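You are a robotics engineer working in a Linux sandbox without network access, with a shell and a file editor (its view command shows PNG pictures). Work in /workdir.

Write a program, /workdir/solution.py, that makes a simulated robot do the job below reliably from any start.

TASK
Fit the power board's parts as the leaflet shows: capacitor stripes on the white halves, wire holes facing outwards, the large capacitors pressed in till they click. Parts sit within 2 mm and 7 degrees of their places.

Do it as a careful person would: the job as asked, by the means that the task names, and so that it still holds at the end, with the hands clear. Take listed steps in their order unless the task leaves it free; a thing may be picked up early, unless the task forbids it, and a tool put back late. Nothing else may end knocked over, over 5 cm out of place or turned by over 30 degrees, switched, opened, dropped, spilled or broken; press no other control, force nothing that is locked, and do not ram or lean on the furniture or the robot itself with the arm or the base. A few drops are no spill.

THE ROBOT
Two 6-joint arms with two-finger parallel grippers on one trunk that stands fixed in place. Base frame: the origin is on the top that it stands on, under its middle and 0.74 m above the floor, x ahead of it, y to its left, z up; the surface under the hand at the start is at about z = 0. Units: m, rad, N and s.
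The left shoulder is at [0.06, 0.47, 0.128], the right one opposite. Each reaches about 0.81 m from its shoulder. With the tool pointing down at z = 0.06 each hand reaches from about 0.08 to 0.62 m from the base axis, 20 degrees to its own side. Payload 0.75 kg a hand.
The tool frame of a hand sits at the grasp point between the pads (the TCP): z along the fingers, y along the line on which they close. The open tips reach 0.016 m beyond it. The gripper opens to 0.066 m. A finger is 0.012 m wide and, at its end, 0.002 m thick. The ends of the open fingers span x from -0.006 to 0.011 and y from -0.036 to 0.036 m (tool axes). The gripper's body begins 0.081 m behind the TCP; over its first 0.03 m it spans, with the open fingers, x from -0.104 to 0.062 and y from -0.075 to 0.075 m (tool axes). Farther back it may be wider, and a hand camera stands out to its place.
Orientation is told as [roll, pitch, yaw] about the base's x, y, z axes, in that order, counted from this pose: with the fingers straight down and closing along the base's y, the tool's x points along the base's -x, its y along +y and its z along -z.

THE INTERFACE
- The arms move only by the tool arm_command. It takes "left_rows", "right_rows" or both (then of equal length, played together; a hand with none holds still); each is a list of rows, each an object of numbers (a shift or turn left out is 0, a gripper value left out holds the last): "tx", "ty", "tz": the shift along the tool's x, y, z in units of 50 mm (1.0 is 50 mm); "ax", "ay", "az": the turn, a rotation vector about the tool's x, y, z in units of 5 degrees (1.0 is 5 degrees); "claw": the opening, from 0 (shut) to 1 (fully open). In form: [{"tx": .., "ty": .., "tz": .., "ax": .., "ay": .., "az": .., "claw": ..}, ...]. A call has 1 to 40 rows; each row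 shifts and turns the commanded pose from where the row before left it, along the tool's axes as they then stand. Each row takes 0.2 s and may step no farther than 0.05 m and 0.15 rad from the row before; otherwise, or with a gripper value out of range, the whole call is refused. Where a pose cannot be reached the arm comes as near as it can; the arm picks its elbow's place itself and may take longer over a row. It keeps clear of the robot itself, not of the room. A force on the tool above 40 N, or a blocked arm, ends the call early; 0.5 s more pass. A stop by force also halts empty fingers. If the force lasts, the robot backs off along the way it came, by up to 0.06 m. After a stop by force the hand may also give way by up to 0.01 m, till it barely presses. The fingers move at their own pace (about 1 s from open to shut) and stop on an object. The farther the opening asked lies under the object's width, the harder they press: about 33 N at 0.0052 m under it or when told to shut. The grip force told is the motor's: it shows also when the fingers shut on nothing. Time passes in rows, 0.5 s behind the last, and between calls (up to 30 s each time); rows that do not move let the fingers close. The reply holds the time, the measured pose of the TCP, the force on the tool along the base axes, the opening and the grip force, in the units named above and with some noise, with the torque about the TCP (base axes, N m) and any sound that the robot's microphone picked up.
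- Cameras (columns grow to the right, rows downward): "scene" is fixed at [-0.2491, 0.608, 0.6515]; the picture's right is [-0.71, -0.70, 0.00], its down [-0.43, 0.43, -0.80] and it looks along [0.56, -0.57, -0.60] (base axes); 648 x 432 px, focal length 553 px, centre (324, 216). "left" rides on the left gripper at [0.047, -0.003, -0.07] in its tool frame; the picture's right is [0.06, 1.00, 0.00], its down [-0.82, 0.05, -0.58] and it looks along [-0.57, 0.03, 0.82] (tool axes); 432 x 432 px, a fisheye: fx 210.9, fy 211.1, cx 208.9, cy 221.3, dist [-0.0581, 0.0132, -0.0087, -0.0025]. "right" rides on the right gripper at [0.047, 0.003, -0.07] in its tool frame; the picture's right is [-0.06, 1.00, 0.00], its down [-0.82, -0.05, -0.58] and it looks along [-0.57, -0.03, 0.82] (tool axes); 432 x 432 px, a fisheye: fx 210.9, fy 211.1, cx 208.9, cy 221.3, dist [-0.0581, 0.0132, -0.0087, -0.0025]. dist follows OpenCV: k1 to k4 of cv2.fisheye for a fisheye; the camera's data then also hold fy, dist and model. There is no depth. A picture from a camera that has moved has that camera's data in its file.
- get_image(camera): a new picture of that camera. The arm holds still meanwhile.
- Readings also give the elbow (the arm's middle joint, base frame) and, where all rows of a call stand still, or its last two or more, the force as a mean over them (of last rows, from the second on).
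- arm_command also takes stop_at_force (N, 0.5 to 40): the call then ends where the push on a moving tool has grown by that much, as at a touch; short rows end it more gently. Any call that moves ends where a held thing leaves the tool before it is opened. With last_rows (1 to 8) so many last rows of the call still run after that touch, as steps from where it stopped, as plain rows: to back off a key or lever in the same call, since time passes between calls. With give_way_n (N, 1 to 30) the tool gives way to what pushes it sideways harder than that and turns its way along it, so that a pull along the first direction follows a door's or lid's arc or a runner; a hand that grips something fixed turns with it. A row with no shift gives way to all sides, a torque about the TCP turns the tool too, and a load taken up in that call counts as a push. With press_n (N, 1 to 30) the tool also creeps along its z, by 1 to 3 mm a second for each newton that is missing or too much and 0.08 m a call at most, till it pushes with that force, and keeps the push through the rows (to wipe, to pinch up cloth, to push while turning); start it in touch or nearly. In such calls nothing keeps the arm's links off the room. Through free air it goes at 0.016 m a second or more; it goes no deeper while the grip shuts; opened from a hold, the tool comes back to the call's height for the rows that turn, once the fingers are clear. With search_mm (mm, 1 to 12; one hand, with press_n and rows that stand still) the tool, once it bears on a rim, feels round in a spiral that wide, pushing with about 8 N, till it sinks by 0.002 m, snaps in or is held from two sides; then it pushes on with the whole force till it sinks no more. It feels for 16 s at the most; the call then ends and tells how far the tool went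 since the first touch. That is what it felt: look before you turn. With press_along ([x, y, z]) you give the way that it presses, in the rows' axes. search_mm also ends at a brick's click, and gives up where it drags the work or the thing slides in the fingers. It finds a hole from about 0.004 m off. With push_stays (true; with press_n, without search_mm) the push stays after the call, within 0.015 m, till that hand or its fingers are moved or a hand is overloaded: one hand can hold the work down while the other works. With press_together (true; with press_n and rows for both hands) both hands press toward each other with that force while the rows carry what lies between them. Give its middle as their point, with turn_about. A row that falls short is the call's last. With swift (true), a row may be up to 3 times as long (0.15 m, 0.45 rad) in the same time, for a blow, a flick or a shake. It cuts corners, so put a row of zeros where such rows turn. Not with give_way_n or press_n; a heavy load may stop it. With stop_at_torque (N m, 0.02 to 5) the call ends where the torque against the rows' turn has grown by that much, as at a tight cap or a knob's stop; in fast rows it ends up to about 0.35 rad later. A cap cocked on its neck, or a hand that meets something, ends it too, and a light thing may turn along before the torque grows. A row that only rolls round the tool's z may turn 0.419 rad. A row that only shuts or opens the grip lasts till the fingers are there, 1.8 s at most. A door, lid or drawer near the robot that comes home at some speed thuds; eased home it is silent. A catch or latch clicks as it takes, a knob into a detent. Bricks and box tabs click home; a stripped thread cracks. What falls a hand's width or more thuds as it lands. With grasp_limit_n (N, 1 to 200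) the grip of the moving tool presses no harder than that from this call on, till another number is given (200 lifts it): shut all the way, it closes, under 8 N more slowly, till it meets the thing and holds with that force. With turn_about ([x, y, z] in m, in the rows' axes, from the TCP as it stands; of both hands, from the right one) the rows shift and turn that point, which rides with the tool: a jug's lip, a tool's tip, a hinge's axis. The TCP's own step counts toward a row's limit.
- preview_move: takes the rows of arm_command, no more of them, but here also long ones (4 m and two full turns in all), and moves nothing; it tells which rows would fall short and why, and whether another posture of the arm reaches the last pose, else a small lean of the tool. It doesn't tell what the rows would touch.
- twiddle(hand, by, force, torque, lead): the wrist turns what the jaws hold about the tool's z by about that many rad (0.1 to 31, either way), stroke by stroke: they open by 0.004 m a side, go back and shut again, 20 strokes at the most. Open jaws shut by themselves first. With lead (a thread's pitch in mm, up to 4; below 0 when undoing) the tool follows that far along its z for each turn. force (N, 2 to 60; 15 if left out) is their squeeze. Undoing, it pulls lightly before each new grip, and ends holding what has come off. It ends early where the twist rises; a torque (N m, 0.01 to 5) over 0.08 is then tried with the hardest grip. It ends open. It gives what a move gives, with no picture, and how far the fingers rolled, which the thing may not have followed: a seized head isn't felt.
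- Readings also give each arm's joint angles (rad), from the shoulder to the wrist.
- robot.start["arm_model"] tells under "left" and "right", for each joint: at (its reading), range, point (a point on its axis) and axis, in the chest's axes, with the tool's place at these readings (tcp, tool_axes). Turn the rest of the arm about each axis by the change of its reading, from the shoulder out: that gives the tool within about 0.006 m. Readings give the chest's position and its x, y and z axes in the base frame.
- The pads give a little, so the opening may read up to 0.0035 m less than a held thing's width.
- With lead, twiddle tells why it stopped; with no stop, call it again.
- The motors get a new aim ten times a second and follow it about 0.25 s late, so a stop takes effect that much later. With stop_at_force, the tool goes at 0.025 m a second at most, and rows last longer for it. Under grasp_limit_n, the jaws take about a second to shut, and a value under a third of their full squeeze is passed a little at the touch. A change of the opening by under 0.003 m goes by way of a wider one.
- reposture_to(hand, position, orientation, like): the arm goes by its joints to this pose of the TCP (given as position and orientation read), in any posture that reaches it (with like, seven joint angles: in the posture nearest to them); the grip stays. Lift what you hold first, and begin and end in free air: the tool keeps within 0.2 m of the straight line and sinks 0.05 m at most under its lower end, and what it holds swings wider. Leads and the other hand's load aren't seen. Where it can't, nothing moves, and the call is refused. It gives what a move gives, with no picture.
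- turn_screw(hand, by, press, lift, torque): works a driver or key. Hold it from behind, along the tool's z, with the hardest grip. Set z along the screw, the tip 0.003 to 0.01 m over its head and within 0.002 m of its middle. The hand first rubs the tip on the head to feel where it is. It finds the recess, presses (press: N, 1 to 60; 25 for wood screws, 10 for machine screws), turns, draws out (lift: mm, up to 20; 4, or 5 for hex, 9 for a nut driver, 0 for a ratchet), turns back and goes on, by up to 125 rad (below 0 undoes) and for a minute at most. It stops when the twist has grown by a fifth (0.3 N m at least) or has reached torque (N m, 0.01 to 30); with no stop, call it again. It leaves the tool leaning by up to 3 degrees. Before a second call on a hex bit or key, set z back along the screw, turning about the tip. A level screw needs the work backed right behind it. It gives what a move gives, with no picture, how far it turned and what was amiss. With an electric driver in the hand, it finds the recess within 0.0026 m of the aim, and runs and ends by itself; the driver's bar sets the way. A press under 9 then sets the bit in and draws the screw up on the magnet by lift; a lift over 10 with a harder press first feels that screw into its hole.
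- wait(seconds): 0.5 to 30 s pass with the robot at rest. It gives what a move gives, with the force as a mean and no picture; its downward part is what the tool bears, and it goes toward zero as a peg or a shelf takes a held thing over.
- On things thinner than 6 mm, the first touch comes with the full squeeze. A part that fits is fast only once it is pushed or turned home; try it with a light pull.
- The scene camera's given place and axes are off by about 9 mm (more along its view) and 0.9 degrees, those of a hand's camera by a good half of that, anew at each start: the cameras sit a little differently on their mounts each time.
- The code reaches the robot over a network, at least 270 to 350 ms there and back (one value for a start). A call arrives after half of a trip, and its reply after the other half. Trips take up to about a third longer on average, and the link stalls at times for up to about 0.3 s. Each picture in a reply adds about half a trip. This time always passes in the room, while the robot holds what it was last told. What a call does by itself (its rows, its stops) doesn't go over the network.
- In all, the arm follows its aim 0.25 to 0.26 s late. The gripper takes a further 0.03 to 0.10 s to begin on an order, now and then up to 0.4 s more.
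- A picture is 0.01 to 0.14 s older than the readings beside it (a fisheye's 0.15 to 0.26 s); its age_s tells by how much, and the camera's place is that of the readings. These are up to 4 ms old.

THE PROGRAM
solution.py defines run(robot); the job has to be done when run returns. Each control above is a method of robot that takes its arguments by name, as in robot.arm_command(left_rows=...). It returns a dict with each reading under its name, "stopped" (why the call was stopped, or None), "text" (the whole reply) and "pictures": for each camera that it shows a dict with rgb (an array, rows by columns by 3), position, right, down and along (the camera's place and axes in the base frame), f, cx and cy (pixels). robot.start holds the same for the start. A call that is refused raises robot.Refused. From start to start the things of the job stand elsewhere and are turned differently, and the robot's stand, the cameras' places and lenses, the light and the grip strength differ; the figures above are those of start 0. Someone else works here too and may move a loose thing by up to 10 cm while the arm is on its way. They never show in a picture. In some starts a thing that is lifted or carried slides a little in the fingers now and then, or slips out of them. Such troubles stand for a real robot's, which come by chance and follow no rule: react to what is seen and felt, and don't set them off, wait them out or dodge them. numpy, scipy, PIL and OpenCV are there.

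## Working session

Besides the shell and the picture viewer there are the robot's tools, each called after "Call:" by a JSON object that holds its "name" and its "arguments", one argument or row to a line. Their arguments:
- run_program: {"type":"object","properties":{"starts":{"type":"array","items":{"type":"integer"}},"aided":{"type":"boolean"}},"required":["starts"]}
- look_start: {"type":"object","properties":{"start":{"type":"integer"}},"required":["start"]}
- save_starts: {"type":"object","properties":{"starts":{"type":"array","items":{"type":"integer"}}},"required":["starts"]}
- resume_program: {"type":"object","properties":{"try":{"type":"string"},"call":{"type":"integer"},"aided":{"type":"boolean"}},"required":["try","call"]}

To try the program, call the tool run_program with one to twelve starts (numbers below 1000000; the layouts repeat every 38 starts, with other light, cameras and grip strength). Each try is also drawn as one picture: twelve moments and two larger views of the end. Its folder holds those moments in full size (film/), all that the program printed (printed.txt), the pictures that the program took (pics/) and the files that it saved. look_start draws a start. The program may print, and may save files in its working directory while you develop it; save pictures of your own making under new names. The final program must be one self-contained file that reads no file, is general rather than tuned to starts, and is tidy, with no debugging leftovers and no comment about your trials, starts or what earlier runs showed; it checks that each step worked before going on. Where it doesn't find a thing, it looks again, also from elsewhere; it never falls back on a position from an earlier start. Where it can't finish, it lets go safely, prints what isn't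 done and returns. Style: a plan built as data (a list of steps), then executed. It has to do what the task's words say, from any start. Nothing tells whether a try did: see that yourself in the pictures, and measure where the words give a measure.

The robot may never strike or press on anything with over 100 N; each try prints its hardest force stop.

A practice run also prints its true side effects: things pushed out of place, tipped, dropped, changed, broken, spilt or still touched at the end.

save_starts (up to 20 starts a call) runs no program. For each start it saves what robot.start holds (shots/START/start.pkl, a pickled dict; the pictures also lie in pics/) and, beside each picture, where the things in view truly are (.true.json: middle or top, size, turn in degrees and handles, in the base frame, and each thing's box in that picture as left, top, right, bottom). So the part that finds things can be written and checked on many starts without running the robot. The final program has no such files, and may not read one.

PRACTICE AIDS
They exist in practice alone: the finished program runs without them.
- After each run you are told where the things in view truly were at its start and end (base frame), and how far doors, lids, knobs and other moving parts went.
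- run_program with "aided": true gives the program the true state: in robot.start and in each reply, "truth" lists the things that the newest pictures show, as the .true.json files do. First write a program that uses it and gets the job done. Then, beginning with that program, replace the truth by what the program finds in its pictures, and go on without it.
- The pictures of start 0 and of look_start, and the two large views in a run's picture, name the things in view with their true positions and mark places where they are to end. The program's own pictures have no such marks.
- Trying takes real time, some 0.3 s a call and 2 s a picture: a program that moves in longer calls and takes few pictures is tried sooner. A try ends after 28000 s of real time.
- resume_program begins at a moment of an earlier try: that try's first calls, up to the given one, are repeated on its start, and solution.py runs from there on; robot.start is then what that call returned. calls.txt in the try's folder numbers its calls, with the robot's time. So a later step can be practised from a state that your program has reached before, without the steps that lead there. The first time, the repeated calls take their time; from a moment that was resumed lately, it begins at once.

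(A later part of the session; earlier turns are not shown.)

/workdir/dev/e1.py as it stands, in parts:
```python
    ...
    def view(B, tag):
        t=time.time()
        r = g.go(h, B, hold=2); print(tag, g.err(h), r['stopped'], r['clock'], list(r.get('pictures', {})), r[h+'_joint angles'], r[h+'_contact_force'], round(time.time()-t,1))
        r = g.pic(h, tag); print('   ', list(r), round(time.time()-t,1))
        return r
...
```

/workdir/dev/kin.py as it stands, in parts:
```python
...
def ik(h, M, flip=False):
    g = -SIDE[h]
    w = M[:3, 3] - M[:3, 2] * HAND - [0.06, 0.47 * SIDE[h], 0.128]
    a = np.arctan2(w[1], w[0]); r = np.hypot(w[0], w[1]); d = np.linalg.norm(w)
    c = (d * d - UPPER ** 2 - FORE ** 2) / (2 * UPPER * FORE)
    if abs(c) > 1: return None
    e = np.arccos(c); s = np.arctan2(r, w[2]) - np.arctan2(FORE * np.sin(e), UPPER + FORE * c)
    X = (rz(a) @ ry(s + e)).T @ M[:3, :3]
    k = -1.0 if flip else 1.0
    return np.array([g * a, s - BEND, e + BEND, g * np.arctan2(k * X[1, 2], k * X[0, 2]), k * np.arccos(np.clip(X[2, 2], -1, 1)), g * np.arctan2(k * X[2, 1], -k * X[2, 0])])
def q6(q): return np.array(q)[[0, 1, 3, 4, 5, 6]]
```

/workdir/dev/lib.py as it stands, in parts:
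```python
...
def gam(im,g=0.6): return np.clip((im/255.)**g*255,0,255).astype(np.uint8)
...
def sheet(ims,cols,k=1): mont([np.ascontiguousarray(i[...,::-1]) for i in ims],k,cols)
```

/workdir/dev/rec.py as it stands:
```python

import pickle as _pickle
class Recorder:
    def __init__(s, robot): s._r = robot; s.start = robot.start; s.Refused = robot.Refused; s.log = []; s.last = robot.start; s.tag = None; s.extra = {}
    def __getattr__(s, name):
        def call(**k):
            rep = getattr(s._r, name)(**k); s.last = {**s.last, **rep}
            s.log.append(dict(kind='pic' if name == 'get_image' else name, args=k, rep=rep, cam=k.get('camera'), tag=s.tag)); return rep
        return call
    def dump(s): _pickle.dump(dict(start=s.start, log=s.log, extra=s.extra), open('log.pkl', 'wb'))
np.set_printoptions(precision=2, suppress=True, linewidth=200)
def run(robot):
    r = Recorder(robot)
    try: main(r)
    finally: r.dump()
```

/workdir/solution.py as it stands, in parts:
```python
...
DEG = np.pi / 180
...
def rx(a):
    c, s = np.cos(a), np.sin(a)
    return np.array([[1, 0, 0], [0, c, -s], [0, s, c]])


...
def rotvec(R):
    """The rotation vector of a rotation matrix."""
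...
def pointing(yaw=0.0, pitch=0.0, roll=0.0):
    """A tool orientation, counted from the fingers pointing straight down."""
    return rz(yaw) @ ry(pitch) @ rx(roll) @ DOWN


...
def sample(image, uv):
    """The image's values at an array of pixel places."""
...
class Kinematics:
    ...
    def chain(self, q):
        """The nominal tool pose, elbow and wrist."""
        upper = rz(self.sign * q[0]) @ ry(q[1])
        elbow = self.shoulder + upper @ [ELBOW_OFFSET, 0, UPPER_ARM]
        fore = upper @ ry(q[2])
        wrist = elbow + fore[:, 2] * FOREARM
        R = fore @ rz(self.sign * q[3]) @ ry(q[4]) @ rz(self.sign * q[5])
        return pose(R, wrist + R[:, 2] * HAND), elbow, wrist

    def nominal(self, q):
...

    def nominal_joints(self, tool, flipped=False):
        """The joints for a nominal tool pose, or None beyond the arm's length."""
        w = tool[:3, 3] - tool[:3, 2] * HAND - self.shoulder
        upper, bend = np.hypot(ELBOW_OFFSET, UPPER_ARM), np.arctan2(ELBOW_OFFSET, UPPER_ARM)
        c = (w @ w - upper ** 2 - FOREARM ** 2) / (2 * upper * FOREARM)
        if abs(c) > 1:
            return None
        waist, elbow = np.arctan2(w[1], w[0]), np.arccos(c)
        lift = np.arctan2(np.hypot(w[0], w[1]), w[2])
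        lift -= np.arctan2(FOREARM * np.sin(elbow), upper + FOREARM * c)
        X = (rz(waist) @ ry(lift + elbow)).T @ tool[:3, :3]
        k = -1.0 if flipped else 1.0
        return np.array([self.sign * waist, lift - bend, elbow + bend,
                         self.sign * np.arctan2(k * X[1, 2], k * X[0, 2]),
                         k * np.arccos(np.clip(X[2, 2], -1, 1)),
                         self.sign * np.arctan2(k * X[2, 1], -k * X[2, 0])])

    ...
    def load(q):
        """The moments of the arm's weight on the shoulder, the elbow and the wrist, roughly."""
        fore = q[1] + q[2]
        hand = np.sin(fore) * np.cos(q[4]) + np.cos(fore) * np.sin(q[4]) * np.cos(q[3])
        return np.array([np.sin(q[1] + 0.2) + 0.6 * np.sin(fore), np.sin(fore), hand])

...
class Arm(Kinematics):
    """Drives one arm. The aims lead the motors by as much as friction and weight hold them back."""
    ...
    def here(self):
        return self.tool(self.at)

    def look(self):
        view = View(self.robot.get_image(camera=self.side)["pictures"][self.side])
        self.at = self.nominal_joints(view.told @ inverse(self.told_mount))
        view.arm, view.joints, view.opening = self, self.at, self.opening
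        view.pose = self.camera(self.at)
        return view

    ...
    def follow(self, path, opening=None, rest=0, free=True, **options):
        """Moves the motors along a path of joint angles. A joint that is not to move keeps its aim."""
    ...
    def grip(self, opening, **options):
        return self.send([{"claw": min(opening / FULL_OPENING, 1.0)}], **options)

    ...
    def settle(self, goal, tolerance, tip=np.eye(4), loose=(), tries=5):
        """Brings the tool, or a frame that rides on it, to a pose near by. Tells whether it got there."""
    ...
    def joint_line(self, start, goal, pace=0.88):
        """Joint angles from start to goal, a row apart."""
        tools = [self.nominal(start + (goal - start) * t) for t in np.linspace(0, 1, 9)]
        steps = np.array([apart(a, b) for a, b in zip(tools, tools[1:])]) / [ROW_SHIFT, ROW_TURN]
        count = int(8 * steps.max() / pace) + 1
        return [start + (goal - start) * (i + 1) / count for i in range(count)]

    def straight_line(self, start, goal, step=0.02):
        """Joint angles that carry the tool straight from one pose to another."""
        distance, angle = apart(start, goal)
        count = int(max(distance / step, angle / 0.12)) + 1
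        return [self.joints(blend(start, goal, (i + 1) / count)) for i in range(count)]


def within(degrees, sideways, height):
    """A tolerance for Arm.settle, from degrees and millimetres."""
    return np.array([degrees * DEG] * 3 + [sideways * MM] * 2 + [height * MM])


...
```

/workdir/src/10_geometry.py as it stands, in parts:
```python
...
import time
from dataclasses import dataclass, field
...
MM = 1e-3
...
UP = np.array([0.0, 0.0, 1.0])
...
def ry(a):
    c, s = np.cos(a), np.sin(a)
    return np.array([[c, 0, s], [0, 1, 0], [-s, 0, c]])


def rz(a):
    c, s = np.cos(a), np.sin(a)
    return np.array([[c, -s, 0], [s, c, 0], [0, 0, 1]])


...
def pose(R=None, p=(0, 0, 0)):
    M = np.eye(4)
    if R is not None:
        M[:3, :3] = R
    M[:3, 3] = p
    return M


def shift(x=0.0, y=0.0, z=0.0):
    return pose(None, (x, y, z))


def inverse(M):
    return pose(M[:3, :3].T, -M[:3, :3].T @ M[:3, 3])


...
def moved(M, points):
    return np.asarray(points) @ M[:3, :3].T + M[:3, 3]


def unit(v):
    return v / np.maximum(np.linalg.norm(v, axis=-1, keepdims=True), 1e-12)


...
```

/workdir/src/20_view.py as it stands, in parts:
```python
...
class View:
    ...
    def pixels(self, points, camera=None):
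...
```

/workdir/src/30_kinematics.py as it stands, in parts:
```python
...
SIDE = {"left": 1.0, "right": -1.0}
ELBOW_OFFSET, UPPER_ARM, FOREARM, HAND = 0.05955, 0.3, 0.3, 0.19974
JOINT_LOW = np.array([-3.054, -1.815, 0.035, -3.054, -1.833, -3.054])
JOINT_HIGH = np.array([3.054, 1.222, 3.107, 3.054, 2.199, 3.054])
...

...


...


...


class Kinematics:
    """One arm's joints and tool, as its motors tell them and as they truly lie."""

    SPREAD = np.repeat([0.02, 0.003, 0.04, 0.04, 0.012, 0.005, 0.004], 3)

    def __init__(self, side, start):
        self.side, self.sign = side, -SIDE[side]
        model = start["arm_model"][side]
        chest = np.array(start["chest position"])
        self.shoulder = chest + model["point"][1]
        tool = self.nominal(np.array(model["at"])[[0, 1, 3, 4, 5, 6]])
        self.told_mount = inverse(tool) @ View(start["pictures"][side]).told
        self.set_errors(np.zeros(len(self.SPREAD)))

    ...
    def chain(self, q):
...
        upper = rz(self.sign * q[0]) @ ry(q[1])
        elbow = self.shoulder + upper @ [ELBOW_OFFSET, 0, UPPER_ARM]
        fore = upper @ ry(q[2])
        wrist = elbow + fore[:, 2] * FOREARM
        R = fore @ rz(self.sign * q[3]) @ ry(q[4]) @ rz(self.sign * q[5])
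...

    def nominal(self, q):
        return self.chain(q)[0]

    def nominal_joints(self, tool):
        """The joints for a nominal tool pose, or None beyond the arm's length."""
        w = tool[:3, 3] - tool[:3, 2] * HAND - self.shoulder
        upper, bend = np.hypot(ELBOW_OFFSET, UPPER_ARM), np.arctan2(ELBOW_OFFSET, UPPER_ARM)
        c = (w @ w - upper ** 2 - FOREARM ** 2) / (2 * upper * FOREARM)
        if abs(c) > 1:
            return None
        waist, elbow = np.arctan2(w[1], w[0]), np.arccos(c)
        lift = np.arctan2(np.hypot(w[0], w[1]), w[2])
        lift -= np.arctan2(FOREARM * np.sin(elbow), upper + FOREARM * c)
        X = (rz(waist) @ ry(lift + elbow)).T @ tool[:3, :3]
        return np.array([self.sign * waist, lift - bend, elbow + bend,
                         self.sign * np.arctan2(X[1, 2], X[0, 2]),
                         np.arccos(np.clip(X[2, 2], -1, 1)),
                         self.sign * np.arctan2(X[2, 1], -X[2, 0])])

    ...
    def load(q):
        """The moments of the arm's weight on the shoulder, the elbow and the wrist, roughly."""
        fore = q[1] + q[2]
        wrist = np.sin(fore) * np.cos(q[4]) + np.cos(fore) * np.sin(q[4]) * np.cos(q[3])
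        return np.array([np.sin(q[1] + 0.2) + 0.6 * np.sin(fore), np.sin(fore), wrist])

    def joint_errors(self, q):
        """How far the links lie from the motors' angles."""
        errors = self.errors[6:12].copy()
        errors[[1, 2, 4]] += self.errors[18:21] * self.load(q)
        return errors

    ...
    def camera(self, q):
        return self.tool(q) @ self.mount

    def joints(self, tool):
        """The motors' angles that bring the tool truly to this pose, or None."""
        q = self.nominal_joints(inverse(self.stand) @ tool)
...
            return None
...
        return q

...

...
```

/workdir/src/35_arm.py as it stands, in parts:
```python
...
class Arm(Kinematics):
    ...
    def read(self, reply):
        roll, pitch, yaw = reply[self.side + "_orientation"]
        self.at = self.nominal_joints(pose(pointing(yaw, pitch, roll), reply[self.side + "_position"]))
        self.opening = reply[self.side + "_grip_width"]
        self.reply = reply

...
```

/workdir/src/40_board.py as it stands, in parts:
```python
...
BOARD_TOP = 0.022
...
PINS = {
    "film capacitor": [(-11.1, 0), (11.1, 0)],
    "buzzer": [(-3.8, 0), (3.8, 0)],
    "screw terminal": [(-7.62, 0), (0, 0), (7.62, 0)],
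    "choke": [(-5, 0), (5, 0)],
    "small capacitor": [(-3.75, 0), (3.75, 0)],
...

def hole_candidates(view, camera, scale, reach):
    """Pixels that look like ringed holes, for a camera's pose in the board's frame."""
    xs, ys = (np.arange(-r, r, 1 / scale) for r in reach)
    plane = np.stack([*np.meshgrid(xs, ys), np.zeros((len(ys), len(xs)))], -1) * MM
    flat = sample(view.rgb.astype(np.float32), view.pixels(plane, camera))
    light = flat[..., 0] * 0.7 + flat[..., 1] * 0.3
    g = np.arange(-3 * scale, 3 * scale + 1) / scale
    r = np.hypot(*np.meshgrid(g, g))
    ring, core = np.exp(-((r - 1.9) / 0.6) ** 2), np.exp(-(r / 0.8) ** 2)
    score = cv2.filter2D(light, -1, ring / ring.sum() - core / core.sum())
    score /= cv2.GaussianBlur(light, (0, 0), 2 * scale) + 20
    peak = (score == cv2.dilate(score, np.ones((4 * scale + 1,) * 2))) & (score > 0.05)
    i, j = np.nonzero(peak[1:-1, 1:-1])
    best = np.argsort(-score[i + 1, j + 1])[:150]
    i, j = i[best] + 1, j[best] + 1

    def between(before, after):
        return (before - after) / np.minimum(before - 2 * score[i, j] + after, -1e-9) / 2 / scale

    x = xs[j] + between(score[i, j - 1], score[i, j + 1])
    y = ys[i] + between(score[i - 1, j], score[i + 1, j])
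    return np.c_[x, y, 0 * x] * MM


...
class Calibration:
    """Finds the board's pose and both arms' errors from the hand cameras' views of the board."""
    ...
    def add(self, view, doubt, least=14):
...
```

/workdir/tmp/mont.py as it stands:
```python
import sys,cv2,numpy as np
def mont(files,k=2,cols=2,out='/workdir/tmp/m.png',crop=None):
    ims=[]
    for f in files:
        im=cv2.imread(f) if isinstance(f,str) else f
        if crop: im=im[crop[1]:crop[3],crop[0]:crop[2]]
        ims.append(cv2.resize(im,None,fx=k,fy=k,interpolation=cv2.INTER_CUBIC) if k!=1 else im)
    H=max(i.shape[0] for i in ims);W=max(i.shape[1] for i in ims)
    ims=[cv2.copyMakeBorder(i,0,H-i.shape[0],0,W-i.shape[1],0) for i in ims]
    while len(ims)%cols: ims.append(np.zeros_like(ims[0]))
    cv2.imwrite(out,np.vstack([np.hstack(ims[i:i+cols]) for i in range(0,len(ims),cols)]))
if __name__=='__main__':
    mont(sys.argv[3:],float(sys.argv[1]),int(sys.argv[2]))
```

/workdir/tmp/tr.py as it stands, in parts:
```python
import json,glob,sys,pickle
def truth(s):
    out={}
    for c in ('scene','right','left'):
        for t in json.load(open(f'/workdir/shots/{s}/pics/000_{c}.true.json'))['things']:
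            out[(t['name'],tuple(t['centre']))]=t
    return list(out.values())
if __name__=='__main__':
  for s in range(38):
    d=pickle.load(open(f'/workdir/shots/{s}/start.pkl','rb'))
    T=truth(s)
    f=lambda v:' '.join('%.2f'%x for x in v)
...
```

View /workdir/tmp/m.png

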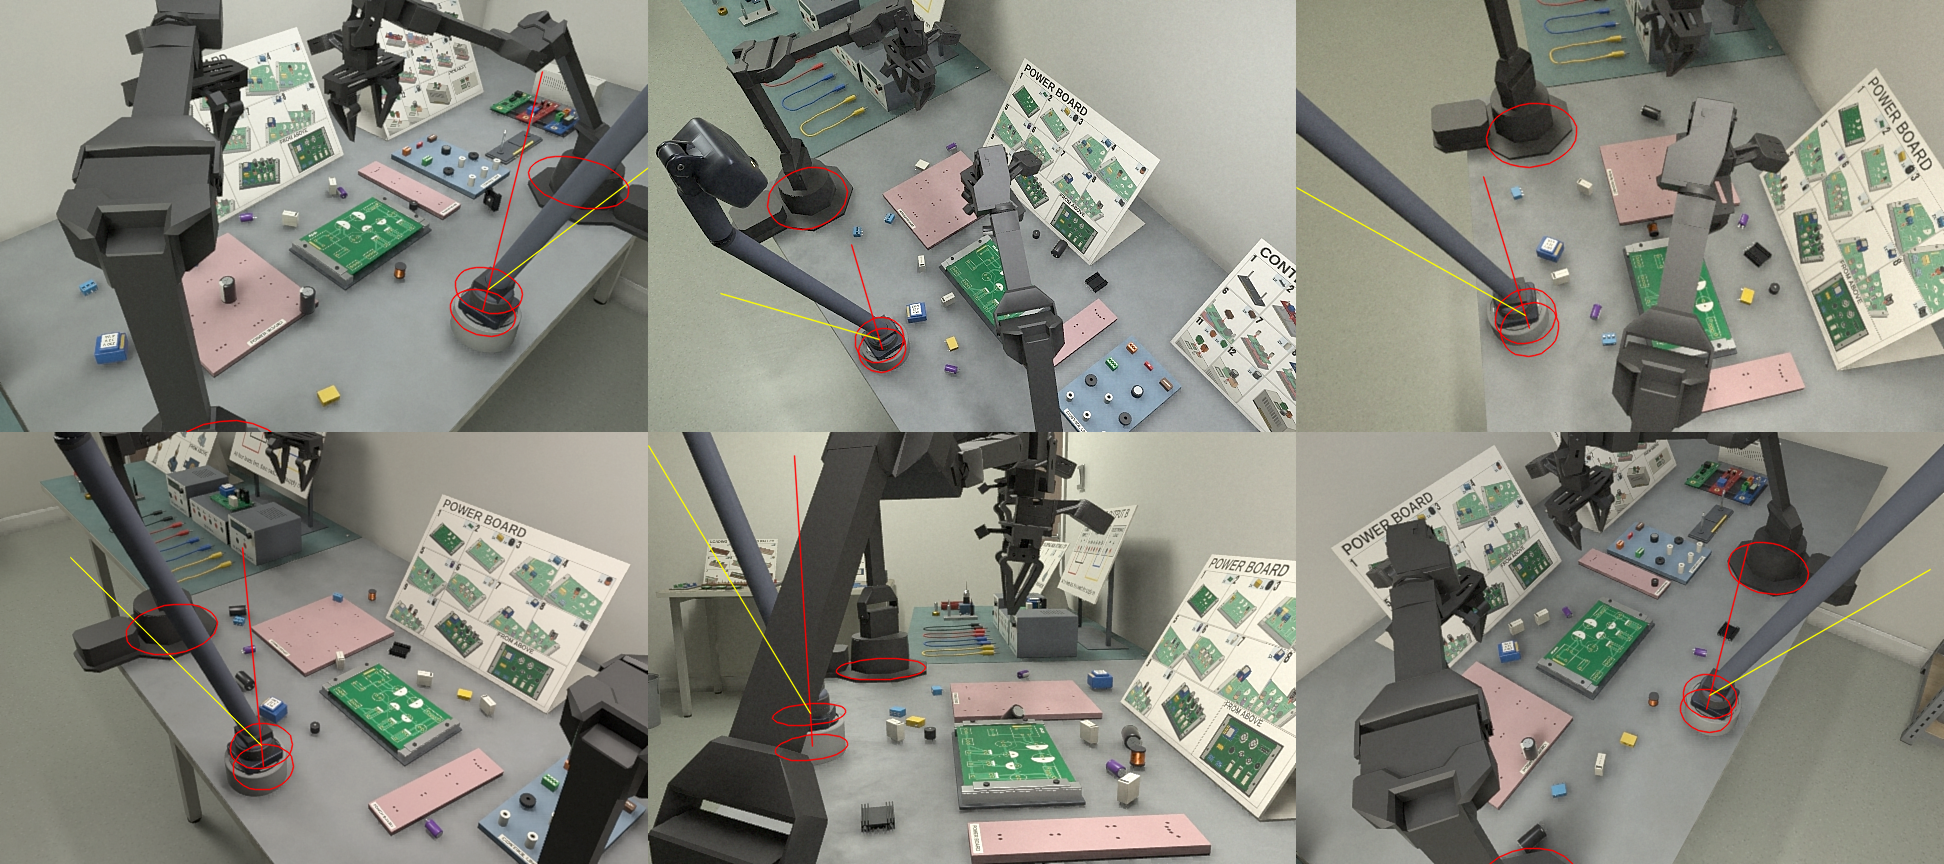

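```bash
cd /workdir; cat > src/15_solids.py <<'E'

# ---------------------------------------------------------------- solids

class Solids:
    """Convex bodies, each given by its corners and its faces' outward normals."""

    FAR = 0.06

    def __init__(self, corners=np.zeros((0, 16, 3)), normals=np.zeros((0, 10, 3))):
        self.corners, self.normals = corners, normals

    def __add__(self, other):
        return Solids(np.concatenate([self.corners, other.corners]), np.concatenate([self.normals, other.normals]))

    def __getitem__(self, index):
        return Solids(self.corners[index], self.normals[index])

    def at(self, M):
        return Solids(moved(M, self.corners), self.normals @ M[:3, :3].T)

    @cached_property
    def bounds(self):
        return self.corners.min(1), self.corners.max(1)

    @cached_property
    def offsets(self):
        return (self.normals @ self.corners.transpose(0, 2, 1)).max(2)

    def gap(self, other):
        """The least room between these bodies and those, never overrated; below 0 they overlap."""
        (low, high), (other_low, other_high) = self.bounds, other.bounds
        room = np.maximum(low[:, None] - other_high, other_low - high[:, None]).max(2)
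        i, j = np.nonzero(room < self.FAR)
        if not len(i):
            return self.FAR
        room = room[i, j]
        for a, m, b, n in ((self, i, other, j), (other, j, self, i)):
            beyond = (a.normals[m] @ b.corners[n].transpose(0, 2, 1)).min(2) - a.offsets[m]
            room = np.maximum(room, beyond.max(1))
        return min(room.min(), self.FAR)

    def first_hit(self, eye, directions):
        """How far rays from the eye go till they meet a body."""
        slope = np.einsum("nfk,rk->rnf", self.normals, directions)
        ahead = (self.offsets - self.normals @ eye) / np.where(abs(slope) < 1e-9, 1e-9, slope)
        enter = np.where(slope <= -1e-9, ahead, 0).max(2)
        leave = np.where(slope > -1e-9, ahead, np.inf).min(2)
        return np.where(enter < leave, enter, np.inf).min(1, initial=np.inf)


def prism(bottom, top):
    """The body between two polygons of four or eight corners (mm)."""
    bottom, top = np.array(bottom) * MM, np.array(top) * MM
    corners = np.vstack([bottom, top])
    sides = np.cross(np.roll(top, 1, 0) - bottom, np.roll(bottom, 1, 0) - top)
    ends = [np.cross(p[len(p) // 2] - p[0], p[-1] - p[1]) for p in (bottom, top)]
    normals = unit(np.vstack([sides, *ends]))
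    on_faces = np.vstack([(bottom + top) / 2, bottom.mean(0), top.mean(0)])
    normals *= np.sign(((on_faces - corners.mean(0)) * normals).sum(1))[:, None]
    return Solids(np.resize(corners, (1, 16, 3)), np.resize(normals, (1, 10, 3)))


def rectangle(x, y, z):
    return [(x[0], y[0], z), (x[1], y[0], z), (x[1], y[1], z), (x[0], y[1], z)]


def box(x, y, z):
    """A box from its spans in mm."""
    return prism(rectangle(x, y, z[0]), rectangle(x, y, z[1]))


def column(radius, z):
    """An eight-sided body round a cylinder on the z axis (mm)."""
    angles = (np.arange(8) + 0.5) * np.pi / 4
    ring = np.c_[np.cos(angles), np.sin(angles), 0 * angles] * radius * 1.05
    return prism(ring + UP * z[0], ring + UP * z[1])


def together(solids):
    return sum(solids, Solids())

E
sed -i 's/^from dataclasses import dataclass, field/from dataclasses import dataclass, field\nfrom functools import cached_property, lru_cache/' src/10_geometry.py
python - <<'E'
s=open('/workdir/src/30_kinematics.py').read()
s=s.replace('''

class Kinematics:''','''
# A finger's cross sections from its tip back: z, span in x and span in y from its pad (mm).
FINGER = [(16, (0, 10), (0, 2)), (0, (-6, 12), (0.5, 7.5)), (-35, (-22, 17), (2, 20)),
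          (-52, (-30, 30), (3, 25)), (-80, (-27, 27), (3, 25))]
PALM = (box((-34, 34), (-75, 75), (-112, -77)) + box((30, 62), (-15, 15), (-118, -64))
        + box((-112, -30), (-24, 24), (-142, -86)) + column(42, (-225, -110)))
FOREARM_BODY = column(36, (-35, 310))
UPPER_ARM_BODY = box((-30, 30), (-35, 35), (0, 270)) + box((-30, 100), (-48, 48), (255, 335))
BASE_BODY = column(100, (-128, -112)) + column(68, (-112, 30)) + box((-200, -60), (-50, 50), (-128, -80))
FINGER_BODY = together(prism(rectangle(x0, y0, z0), rectangle(x1, y1, z1))
                       for (z0, x0, y0), (z1, x1, y1) in zip(FINGER, FINGER[1:]))
PAD = np.array([0.004, 0.0, 0.009])


@lru_cache(maxsize=256)
def fingers(opening):
    one = FINGER_BODY.at(shift(y=opening / 2))
    return one + one.at(np.diag([1.0, -1, 1, 1]))


@lru_cache(maxsize=256)
def hand(opening):
    return fingers(opening) + PALM


class Kinematics:''')
s=s.replace('''        """The nominal tool pose, elbow and wrist."""
        upper = rz(self.sign * q[0]) @ ry(q[1])
        elbow = self.shoulder + upper @ [ELBOW_OFFSET, 0, UPPER_ARM]
        fore = upper @ ry(q[2])
        wrist = elbow + fore[:, 2] * FOREARM
        R = fore @ rz(self.sign * q[3]) @ ry(q[4]) @ rz(self.sign * q[5])
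        return pose(R, wrist + R[:, 2] * HAND), elbow, wrist
''','''        """The nominal poses of the tool, the forearm and the upper arm."""
        upper = rz(self.sign * q[0]) @ ry(q[1])
        elbow = self.shoulder + upper @ [ELBOW_OFFSET, 0, UPPER_ARM]
        fore = upper @ ry(q[2])
        wrist = elbow + fore[:, 2] * FOREARM
        R = fore @ rz(self.sign * q[3]) @ ry(q[4]) @ rz(self.sign * q[5])
        return pose(R, wrist + R[:, 2] * HAND), pose(fore, elbow), pose(upper, self.shoulder)
''')
s=s.replace("        hand = np.sin(fore)","        wrist = np.sin(fore)").replace("np.sin(fore), hand])","np.sin(fore), wrist])")
s=s.replace('''    def joints(self, tool):
        """The motors' angles that bring the tool truly to this pose, or None."""
        q = self.nominal_joints(inverse(self.stand) @ tool)
        return None if q is None else q - self.joint_errors(q - self.errors[6:12])
''','''    def joints(self, tool):
        """The motors' angles that bring the tool truly to this pose, or None."""
        q = self.nominal_joints(inverse(self.stand) @ tool)
        if q is None:
            return None
        q = q - self.joint_errors(q - self.errors[6:12])
        q[5] = (q[5] + np.pi) % (2 * np.pi) - np.pi
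        return q

    def reach(self, tool):
        """Like joints, but only well within the joints' ranges and clear of straight postures."""
        q = self.joints(tool)
        return q if q is not None and np.all(q > EASY_LOW) and np.all(q < EASY_HIGH) else None

    def bodies(self, q, carried):
        """What the tool carries, with the forearm, and apart from them the upper arm."""
        tool, fore, upper = (self.stand @ M for M in self.chain(q + self.joint_errors(q)))
        return carried.at(tool) + FOREARM_BODY.at(fore), UPPER_ARM_BODY.at(upper)
''')
s=s.replace("JOINT_HIGH = np.array([3.054, 1.222, 3.107, 3.054, 2.199, 3.054])","""JOINT_HIGH = np.array([3.054, 1.222, 3.107, 3.054, 2.199, 3.054])
EASY_LOW = np.array([-1.5, -1.2, 0.42, -2.6, 0.25, -2.96])
EASY_HIGH = np.array([2.2, 1.17, 3.0, 2.6, 2.13, 2.96])""").replace("def nominal_joints(self, tool, flipped=False)","def nominal_joints(self, tool)").replace("        k = -1.0 if flipped else 1.0\n","").replace("k * X[1, 2], k * X[0, 2]","X[1, 2], X[0, 2]").replace("k * np.arccos","np.arccos").replace("k * X[2, 1], -k * X[2, 0]","X[2, 1], -X[2, 0]")
open('/workdir/src/30_kinematics.py','w').write(s)
E
cat > dev/t.py <<'E'
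exec(open('/workdir/dev/lib.py').read())
L,K,V=load('011_start0')
def draw(im,v,S,c=(255,0,0),k=1):
    from scipy.spatial import ConvexHull
    for P in S.corners:
        P=np.unique(np.round(P,6),axis=0); H=ConvexHull(P); pts=[]
        for sx in H.simplices:
            for a,b in ((0,1),(1,2),(0,2)): pts.append(np.linspace(P[sx[a]],P[sx[b]],8))
        uv=v.pixels(np.vstack(pts))*k+(k-1)/2; cv2.polylines(im,[cv2.convexHull(np.round(uv).astype(np.int32))],True,c,1,cv2.LINE_AA)
ims=[]
for v in [v for v in V if v.tag=='outline'][1:4]+[v for v in V if v.tag==('inspect','heat sink')][3:5]+[v for v in V if v.tag==('held','transformer')]:
    im=gam(cv2.resize(v.rgb,None,fx=1.5,fy=1.5),.6).copy(); o='left' if v.name=='right' else 'right'
    draw(im,v,hand(v.hands[o][1]).at(v.hands[o][0]),k=1.5); draw(im,v,fingers(v.opening).at(v.hands[v.name][0])[[0,1,4,5]],(0,255,0),1.5); ims.append(im)
sheet(ims,3,1)
import timeit
k=K['left']; q=np.array([.8,.3,1.5,0,1.2,.4]); W=together([box((0,30),(0,30),(0,30)).at(shift(.2+.02*i,.1+.01*i,0)) for i in range(25)])
print(timeit.timeit(lambda:k.bodies(q,hand(.03)),number=200)/200, timeit.timeit(lambda:k.bodies(q,hand(.03))[0].gap(W),number=200)/200)
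E
python dev/t.py
```

```text
6.538532499689609e-05 0.0001051952550005808
```

View /workdir/tmp/m.png

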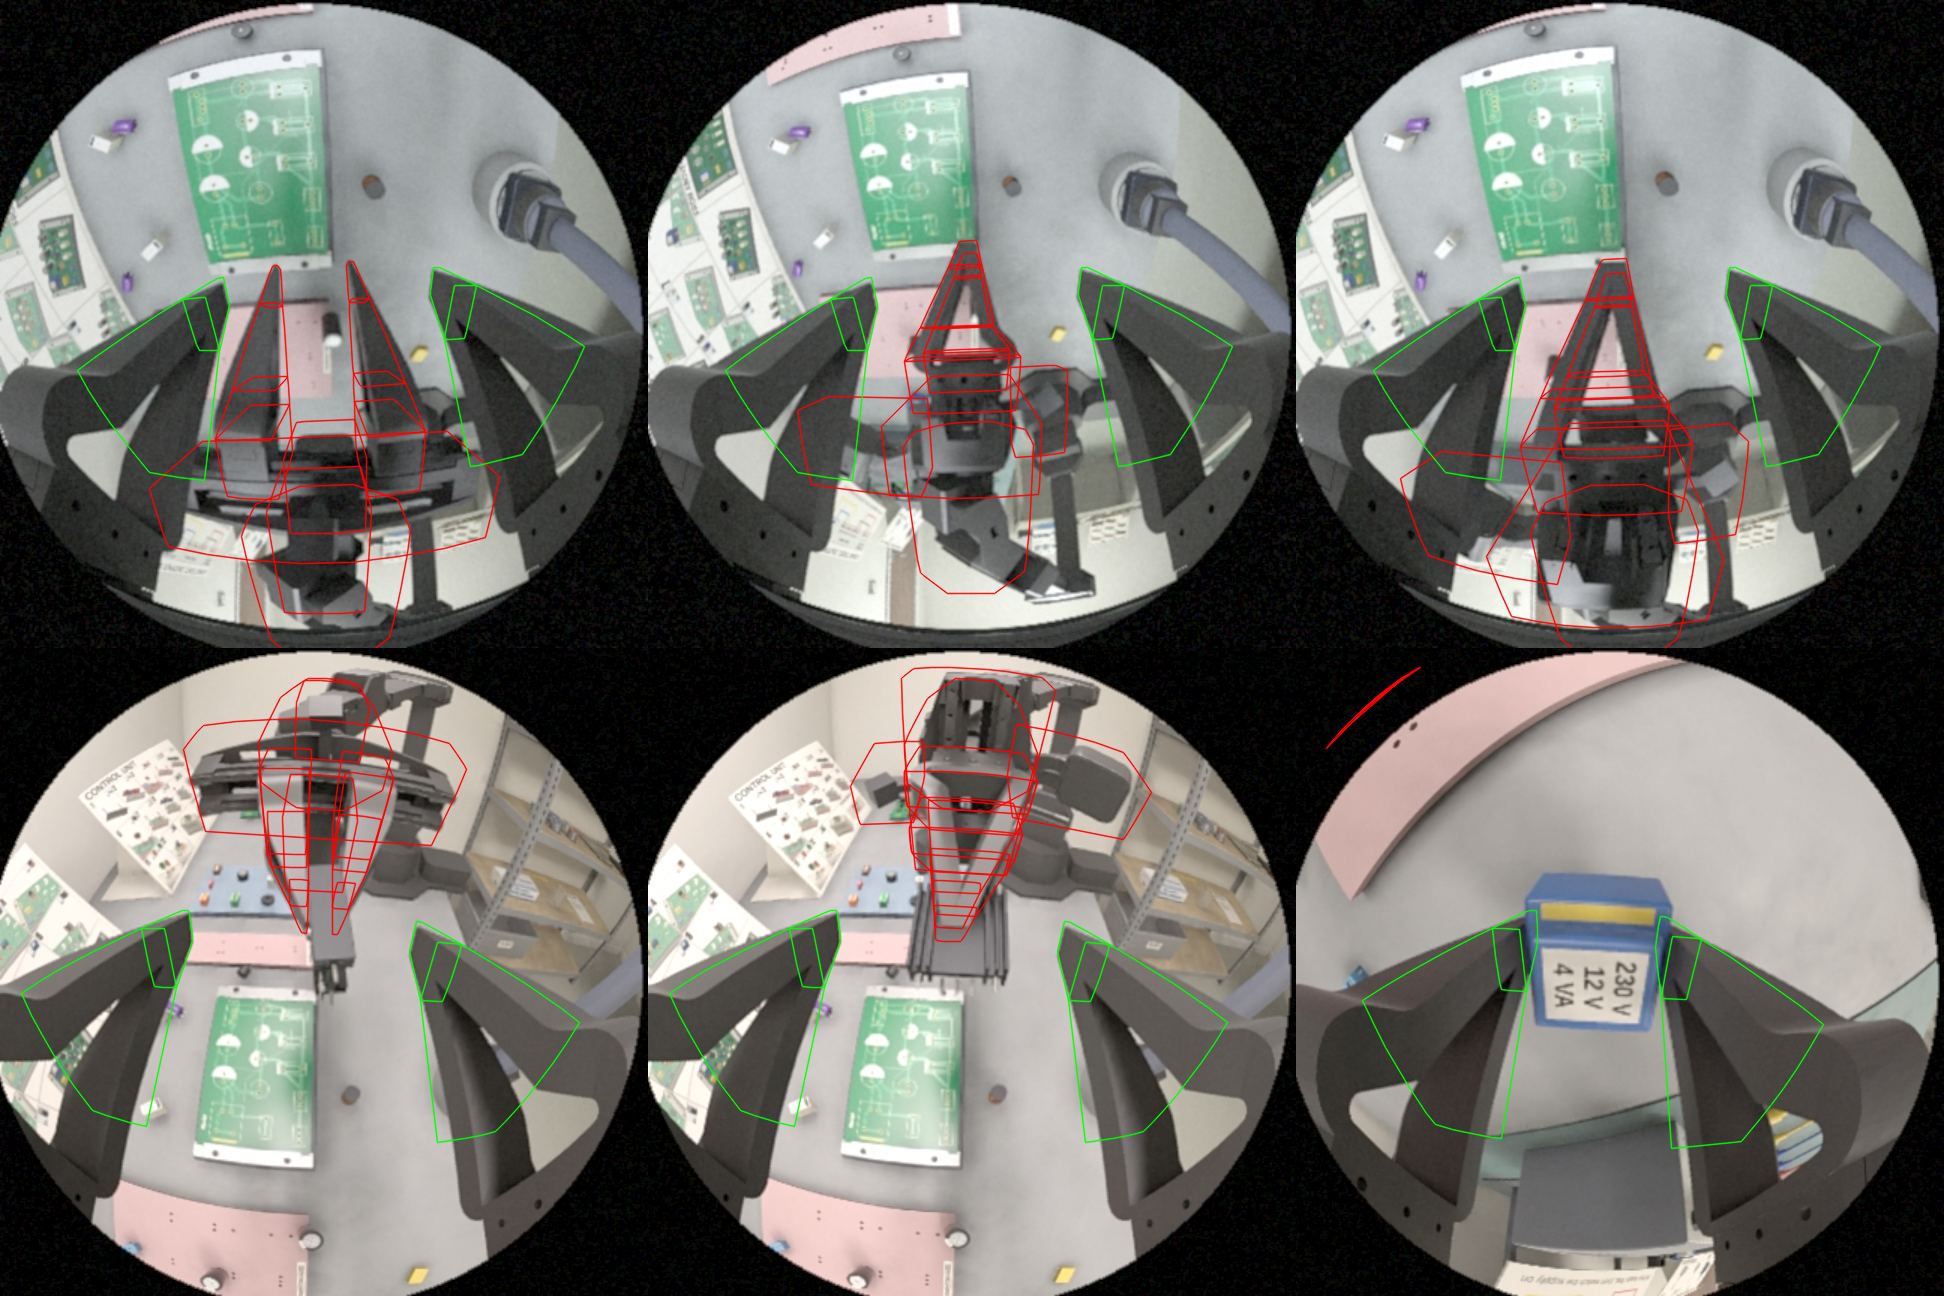

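```bash
cd /workdir; cat > src/37_travel.py <<'E'

# ---------------------------------------------------------------- ways through the room

TABLE = box((-1500, 1500), (-1500, 1500), (-300, 0))
POST = column(52, (0, 85)) + prism(rectangle((-30, 30), (-30, 30), 60), rectangle((-190, -110), (-40, 40), 560))
ROOMY = 0.02


def clearance(arm, q, carried, obstacles):
    """The room that an arm in this posture has to the obstacles and to itself."""
    front, upper = arm.bodies(q, carried)
    return min(front.gap(obstacles), front[:-1].gap(upper + arm.base))


def is_clear(arm, stops, carried, obstacles):
    """Whether the way through these postures keeps its distance, which may shrink towards its ends."""
    way = [stops[0]] + [q for a, b in zip(stops, stops[1:]) for q in arm.joint_line(a, b, 0.4)]
    first, last = (clearance(arm, q, carried, obstacles) - MM for q in (way[0], way[-1]))
    order = np.random.default_rng(0).permutation(len(way))
    return all(clearance(arm, way[i], carried, obstacles)
               > min(ROOMY, first + 0.003 * i, last + 0.003 * (len(way) - 1 - i)) for i in order)


def ways_out(arm, q):
    """Postures that lie above or behind a posture."""
    tool = arm.tool(q)
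    poses = [shift(z=up) @ tool for up in (0.04, 0.09, 0.16)] + [tool @ shift(z=-back) for back in (0.05, 0.12)]
    raised = [q - [0, lift, 0, 0, 0, 0] for lift in (0.15, 0.35) if q[1] - lift > EASY_LOW[1]]
    return [p for p in map(arm.reach, poses) if p is not None] + raised


def find_way(arm, goal, carried, obstacles):
    """A clear way from the arm's posture to another, as postures a row apart, or None."""
    def length(stops):
        return sum(np.linalg.norm((b - a) * [2, 2, 1.5, 0.8, 1, 0.8]) + 0.03 for a, b in zip(stops, stops[1:]))

    outs = [[]] + [[q] for q in ways_out(arm, arm.at)]
    ins = [[]] + [[q] for q in ways_out(arm, goal)]
    options = sorted(([arm.at, *a, *b, goal] for a in outs for b in ins), key=length)
    rng = np.random.default_rng(0)
    detours = []
    for stops in options * 4:
        middle = (arm.at + goal) / 2 + rng.normal(size=6) * [0.3, 0.25, 0.25, 0.3, 0.3, 0.8] - [0, 0.3, 0, 0, 0, 0]
        half = len(stops) // 2
        detours.append([*stops[:half], np.clip(middle, EASY_LOW, EASY_HIGH), *stops[half:]])
    for stops in options + sorted(detours, key=length):
        if is_clear(arm, stops, carried, obstacles):
            return [q for a, b in zip(stops, stops[1:]) for q in arm.joint_line(a, b)]
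    return None

E
python - <<'E'
s=open('/workdir/src/30_kinematics.py').read()
s=s.replace('''        tool = self.nominal(np.array(model''','''        self.base = BASE_BODY.at(shift(*self.shoulder))
        tool = self.nominal(np.array(model''')
open('/workdir/src/30_kinematics.py','w').write(s)
s=open('/workdir/src/40_board.py').read()
s=s.replace('''def hole_candidates(''','''def board_guesses(view):
    """Poses of green patches on the table that have about the board's size, the likeliest first."""
    step = 0.003
    xs, ys = np.arange(-0.05, 0.7, step), np.arange(-0.5, 0.5, step)
    grid = np.stack(np.broadcast_arrays(xs, ys[:, None], BOARD_TOP), -1)
    red, green, blue = np.moveaxis(sample(view.rgb.astype(np.float32), view.pixels(grid)), -1, 0)
    mask = ((green > 1.2 * red + 5) & (green > 1.1 * blue + 5)).astype(np.uint8)
    mask = cv2.morphologyEx(cv2.morphologyEx(mask, cv2.MORPH_CLOSE, np.ones((3, 3))), cv2.MORPH_OPEN, np.ones((3, 3)))
    guesses = []
    for outline in cv2.findContours(mask, cv2.RETR_EXTERNAL, cv2.CHAIN_APPROX_SIMPLE)[0]:
        (x, y), (length, width), angle = cv2.minAreaRect(outline)
        if length < width:
            length, width, angle = width, length, angle + 90
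        misfit = np.hypot(length * step - 0.2, width * step - 0.13)
        if misfit < 0.07:
            middle = (xs[0] + x * step, ys[0] + y * step, BOARD_TOP)
            guesses += [(misfit, pose(rz((angle % 180 - half) * DEG), middle)) for half in (180, 0)]
    return [M for _, M in sorted(guesses, key=lambda guess: guess[0])]


def hole_candidates(''')
open('/workdir/src/40_board.py','w').write(s)
E
cat > dev/xh.py <<'E'

_follow = Arm.follow
def _logged(self, path, *a, **k):
    q0, aim0, b = self.at.copy(), self.aim.copy(), self.bias.copy(); rep = _follow(self, path, *a, **k)
    self.robot.extra.setdefault('moves', []).append((self.side, q0, aim0, np.array(path), self.aim.copy(), self.at.copy(), b, k)); return rep
Arm.follow = _logged
_look = Arm.look
def _look2(self):
    v = _look(self); r = self.robot
    r.log[-1].update(pose=v.pose, hands={h: (a.here(), a.opening, a.at.copy()) for h, a in getattr(r, 'arms_', {}).items()}); return v
Arm.look = _look2
def sounds(rep): return [l for l in rep['text'].split('\n') if not l.startswith(('left_', 'right_', 'chest', 'clock', 'left joints', 'right joints'))]
def slanted(side, tilt, roll, p, yaw=0):
    return pose(rz(yaw * DEG) @ rx(-SIDE[side] * tilt * DEG) @ pointing((roll - 90 * SIDE[side]) * DEG), p)
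class X:
    def __init__(s, r):
        s.r = r; s.arms = r.arms_ = {h: Arm(h, r) for h in SIDE}; s.low = box((-100, 900), (-400, 500), (0, 55))
        s.leaf = prism(rectangle((440, 800), (-800, 260), 0), rectangle((633, 800), (-800, 260), 265))
    def other(s, a): return s.arms['left' if a.side == 'right' else 'right']
    def obstacles(s, a, low=True):
        o = s.other(a); return TABLE + POST + s.leaf + together(o.bodies(o.at, hand(o.opening))) + o.base + (s.low if low else Solids())
    def go(s, a, M, low=True, **k):
        q = a.reach(M); way = find_way(a, q, hand(max(a.opening, k.get('opening', 0))), s.obstacles(a, low)); return a.follow(way, **k)
    def line(s, a, B, step=0.01, **k): return a.follow(a.straight_line(a.here(), B, step), **k)
    def park(s, a): s.go(a, pose(pointing(), (0.3, 0.40 * SIDE[a.side], 0.22)))
    def calibrate(s):
        r = s.r; r.tag = 'cal'; C = None
        for a in s.arms.values(): s.park(a)
        for a in s.arms.values():
            g = a.sign; s.go(a, pose(pointing(g * 90 * DEG) @ ry(20 * DEG), (0.25, -g * 0.02, 0.2)), rest=3); v = a.look()
            for B in board_guesses(v):
                if C is None: T = Calibration(list(s.arms.values()), B)
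                else: T = C
                ok = T.add(v, 0.02 if C is None else 0.06); print(a.side, B[:2, 3], ok)
                if ok: C = T; break
            b = C.board[:3, 3]; n = 1
            for yaw, pitch, roll, d, dx, dy in ((150, 20, 0, .09, 0, -.04), (110, -10, 15, .11, 0, .02), (70, 25, -20, .1, -.02, -.04), (30, -15, 20, .09, .02, 0), (0, 10, 0, .13, 0, -.03), (20, 30, 10, .08, 0, -.05), (-80, 0, 35, .1, 0, -.03)):
                R = pointing(g * yaw * DEG, pitch * DEG, roll * g * DEG); B = pose(R, np.array([b[0] + dx, b[1] + g * dy, .02]) - R @ [-0.45, 0, 0.89] * d); B[2, 3] = max(B[2, 3], 0.085)
                if a.reach(B) is not None: s.go(a, B, rest=3); ok = C.add(a.look(), 0.03 if n < 2 else 0.014); n += ok
            print(a.side, n, C.board[:2, 3]); s.park(a)
        r.tag = None; r.extra['errors'] = {h: a.errors for h, a in s.arms.items()}; r.extra['board'] = C.board; s.C = C
        b = [t for e in r.log for t in e['rep'].get('truth', []) if 'holder' in t['name']]
        b = b[0]['centre'] if b else [0.025 + np.round((C.board[0, 3] - 0.025) / .05) * .05, 0.03 + np.round((C.board[1, 3] - 0.03) / .05) * .05]
        s.W = C.board @ inverse(pose(rz(-np.pi / 2), (b[0], b[1], BOARD_TOP)))
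    def true(s, name, near, src=None):
        t = min([t for t in (src or s.r.last['truth']) if t['name'] == name], key=lambda t: np.linalg.norm(np.array(t['centre'])[:2] - near[:2]))
        return s.W @ pose(rz(t['yaw'] * DEG), np.array(t['centre']) + [0, 0, 0.0055 - t['size'][2] / 2]), t
E
cat > dev/e7.py <<'E'
def main(r):
    x = X(r); L, R = x.arms['left'], x.arms['right']
    has = lambda n, p: any(t['name'] == n and np.hypot(t['centre'][0] - p[0], t['centre'][1] - p[1]) < 0.003 for t in r.start['truth'])
    ALL = [[('large capacitor', (0.209, 0.181)), ('large capacitor', (0.312, 0.257)), ('screw terminal', (0.423, 0.254))],
           [('power relay', (0.316, -0.234)), ('small capacitor', (0.248, 0.321))],
           [('small capacitor', (0.282, 0.219)), ('large capacitor', (0.389, 0.214)), ('film capacitor', (0.455, 0.29))],
           [('heat sink', (0.274, -0.236)), ('film capacitor', (0.24, 0.324)), ('large capacitor', (0.37, 0.33))]]
    jobs = [j for j in ALL if has(*j[0])][0]
    x.calibrate()
    def blocks(): return [t for t in r.last['truth'] if 'parts block' in t['name']]
    for name, near in jobs:
        a = L if near[1] > 0 else R; o = x.other(a); near = np.array(near)
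        x.go(a, pose(pointing(), (*(near - [0.02, 0]), 0.13)), rest=1); r.tag = ('look', name); a.look(); a.read(r.wait(seconds=0.5))
        P, t = x.true(name, near); Hh = t['size'][2] - 0.0055
        def state(what): t = x.true(name, near)[1]; print('  ', what, t['centre'], t.get('tilt'), [(b['centre'], b['tilt']) for b in blocks()], a.reply[a.side + '_contact_force'][2], a.reply[o.side + '_contact_force'][2], a.opening, sounds(a.reply))
        gy = 90 if name == 'power relay' else 0
        opts = [pose(pointing((gy + k) * DEG), (0, 0, Hh + 0.016 - min(Hh - 0.004, 0.022))) @ shift(x=-0.004) for k in ((0, 180) if 'l cap' not in name and 'e cap' not in name else range(0, 360, 45))]
        b = min(blocks(), key=lambda b: abs(b['centre'][1] - near[1])); B = x.W @ pose(rz(b['yaw'] * DEG), b['centre']); half = np.array(b['size'][:2]) / 2
        things = together([box((-20, 20), (-20, 20), (0, t['foot_top_z'][1] * 1e3)).at(shift(*t['centre'][:2])) for t in r.last['truth'] if t['name'] in PINS]) + box((-120, 120), (-72, 72), (-22, 6)).at(x.C.board)
        best = None; p = moved(inverse(B), P[:3, 3])[:2]
        for G in opts:
            q = a.reach(P @ G)
            if q is None: continue
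            obs = TABLE + things + x.leaf + together(a.bodies(q, hand(0.045))) + together(a.bodies(a.reach(shift(z=0.03) @ P @ G), hand(0.045)))
            for u in np.linspace(-1, 1, 7) * (half[0] - 0.012):
                for v in np.linspace(-1, 1, 7) * (half[1] - 0.012):
                    h = np.array([u, v]); lever = min(min((half - h) / (half - p).clip(1e-3)), min((half + h) / (half + p).clip(1e-3)))
                    if best and lever < best[0]: continue
                    tip = moved(B, [u, v, 0.006]); d = tip - o.shoulder; az = np.arctan2(d[1], d[0]) - o.sign * np.pi / 2
                    for tilt, roll in itertools.product((15, 25, 35, 45, 52), (0, 90, -90)):
                        H = slanted(o.side, tilt, roll, tip, az / DEG) @ shift(x=-0.005, z=-0.016); qo = o.reach(H)
                        if qo is not None and o.reach(shift(z=0.02) @ H) is not None and clearance(o, qo, hand(0.0), obs) > 0.005 and (not best or lever > best[0]): best = (lever, G, H, tilt, roll); break
        print(name, 'lever', best and (best[0], best[3:]))
        if not best: continue
        _, G, H, _, _ = best; T = P @ G
        x.go(a, shift(z=0.045) @ T, low=False, opening=0.045, rest=1); x.line(a, T, rest=1); a.settle(T, within(2, 1.2, 1.5), tries=2); a.grip(0); state('grasped')
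        way = find_way(o, o.reach(shift(z=0.02) @ H), hand(0.0), x.obstacles(o, False) + things); o.grip(0); o.follow(way); x.line(o, shift(z=0.004) @ H, rest=1); x.line(o, shift(z=-0.016) @ H, step=0.004, free=False); state('held down')
        for z in (3, 6, 9, 12, 16, 20, 25):
            x.line(a, shift(z=z * MM) @ T, step=0.003, free=False, rest=1); state('pull %d %.1f' % (z, (a.here() - T)[2, 3] * 1e3))
            if (a.here() - T)[2, 3] > 0.012: break
        x.line(o, shift(z=0.025) @ H, free=False); state('let go'); x.low = things; x.park(o)
        if any(b['centre'][2] > 0.007 for b in blocks()): x.line(a, T, step=0.004, free=False)
        else:
            D = T.copy(); D[:2, 3] = (0.15, near[1] + 0.02); D[2, 3] -= 0.0065; x.line(a, shift(z=0.07) @ T)
            if a.reach(D) is not None:
                x.go(a, shift(z=0.03) @ D); x.line(a, D, step=0.004, rest=1); near = D[:2, 3]; T = D
                for z in (6, 12, 18, 24): x.line(a, shift(z=-z * MM) @ T, step=0.003, free=False, rest=1); state('push %d %.1f' % (z, (a.here() - T)[2, 3] * 1e3))
                x.line(a, T, free=False)
        a.grip(0.045); x.line(a, shift(z=0.07) @ T); x.low = box((-100, 900), (-400, 500), (0, 55)); x.park(a); o.grip(0.066)
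E
cd dev; cat ../src/*.py rec.py xh.py e7.py > ../solution.py; python -c "import ast;ast.parse(open('../solution.py').read())"; cat > t.py <<'E'
exec(open('/workdir/dev/lib.py').read())
L,K,V=load('011_start0')
for v in [v for v in V if v.tag=='cal'][::3]: print([(B[:2,3],round(rotvec(B[:3,:3])[2]/DEG)) for B in board_guesses(v)])
for a in K.values():
    g=a.sign; M=pose(pointing(g * 90 * DEG) @ ry(20 * DEG), (0.25, -g * 0.02, 0.2)); print(a.reach(M),a.camera(a.reach(M))[:3,2:].T)
E
python t.py
```

```text
[(array([ 0.273, -0.019]), -90), (array([ 0.273, -0.019]), 90), (array([ 0.604, -0.157]), -23), (array([ 0.604, -0.157]), 157)]
[(array([ 0.274, -0.02 ]), -90), (array([ 0.274, -0.02 ]), 90)]
[(array([ 0.274, -0.02 ]), -90), (array([ 0.274, -0.02 ]), 90), (array([ 0.592, -0.155]), -5), (array([ 0.592, -0.155]), 175)]
[(array([ 0.273, -0.019]), -91), (array([ 0.273, -0.019]), 89)]Traceback (most recent call last):
  File "/workdir/dev/t.py", line 5, in <module>
    g=a.sign; M=pose(pointing(g * 90 * DEG) @ ry(20 * DEG), (0.25, -g * 0.02, 0.2)); print(a.reach(M),a.camera(a.reach(M))[:3,2:].T)
                                                                                                      ~~~~~~~~^^^^^^^^^^^^
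  File "/workdir/src/30_kinematics.py", line 101, in camera
    return self.tool(q) @ self.mount
           ~~~~~~~~~^^^
  File "/workdir/src/30_kinematics.py", line 98, in tool
    return self.stand @ self.nominal(q + self.joint_errors(q))
                                         ~~~~~~~~~~~~~~~~~^^^
  File "/workdir/src/30_kinematics.py", line 94, in joint_errors
    errors[[1, 2, 4]] += self.errors[18:21] * self.load(q)
                                              ~~~~~~~~~^^^
  File "/workdir/src/30_kinematics.py", line 87, in load
    fore = q[1] + q[2]
           ~^^^
TypeError: 'NoneType' object is not subscriptable
```

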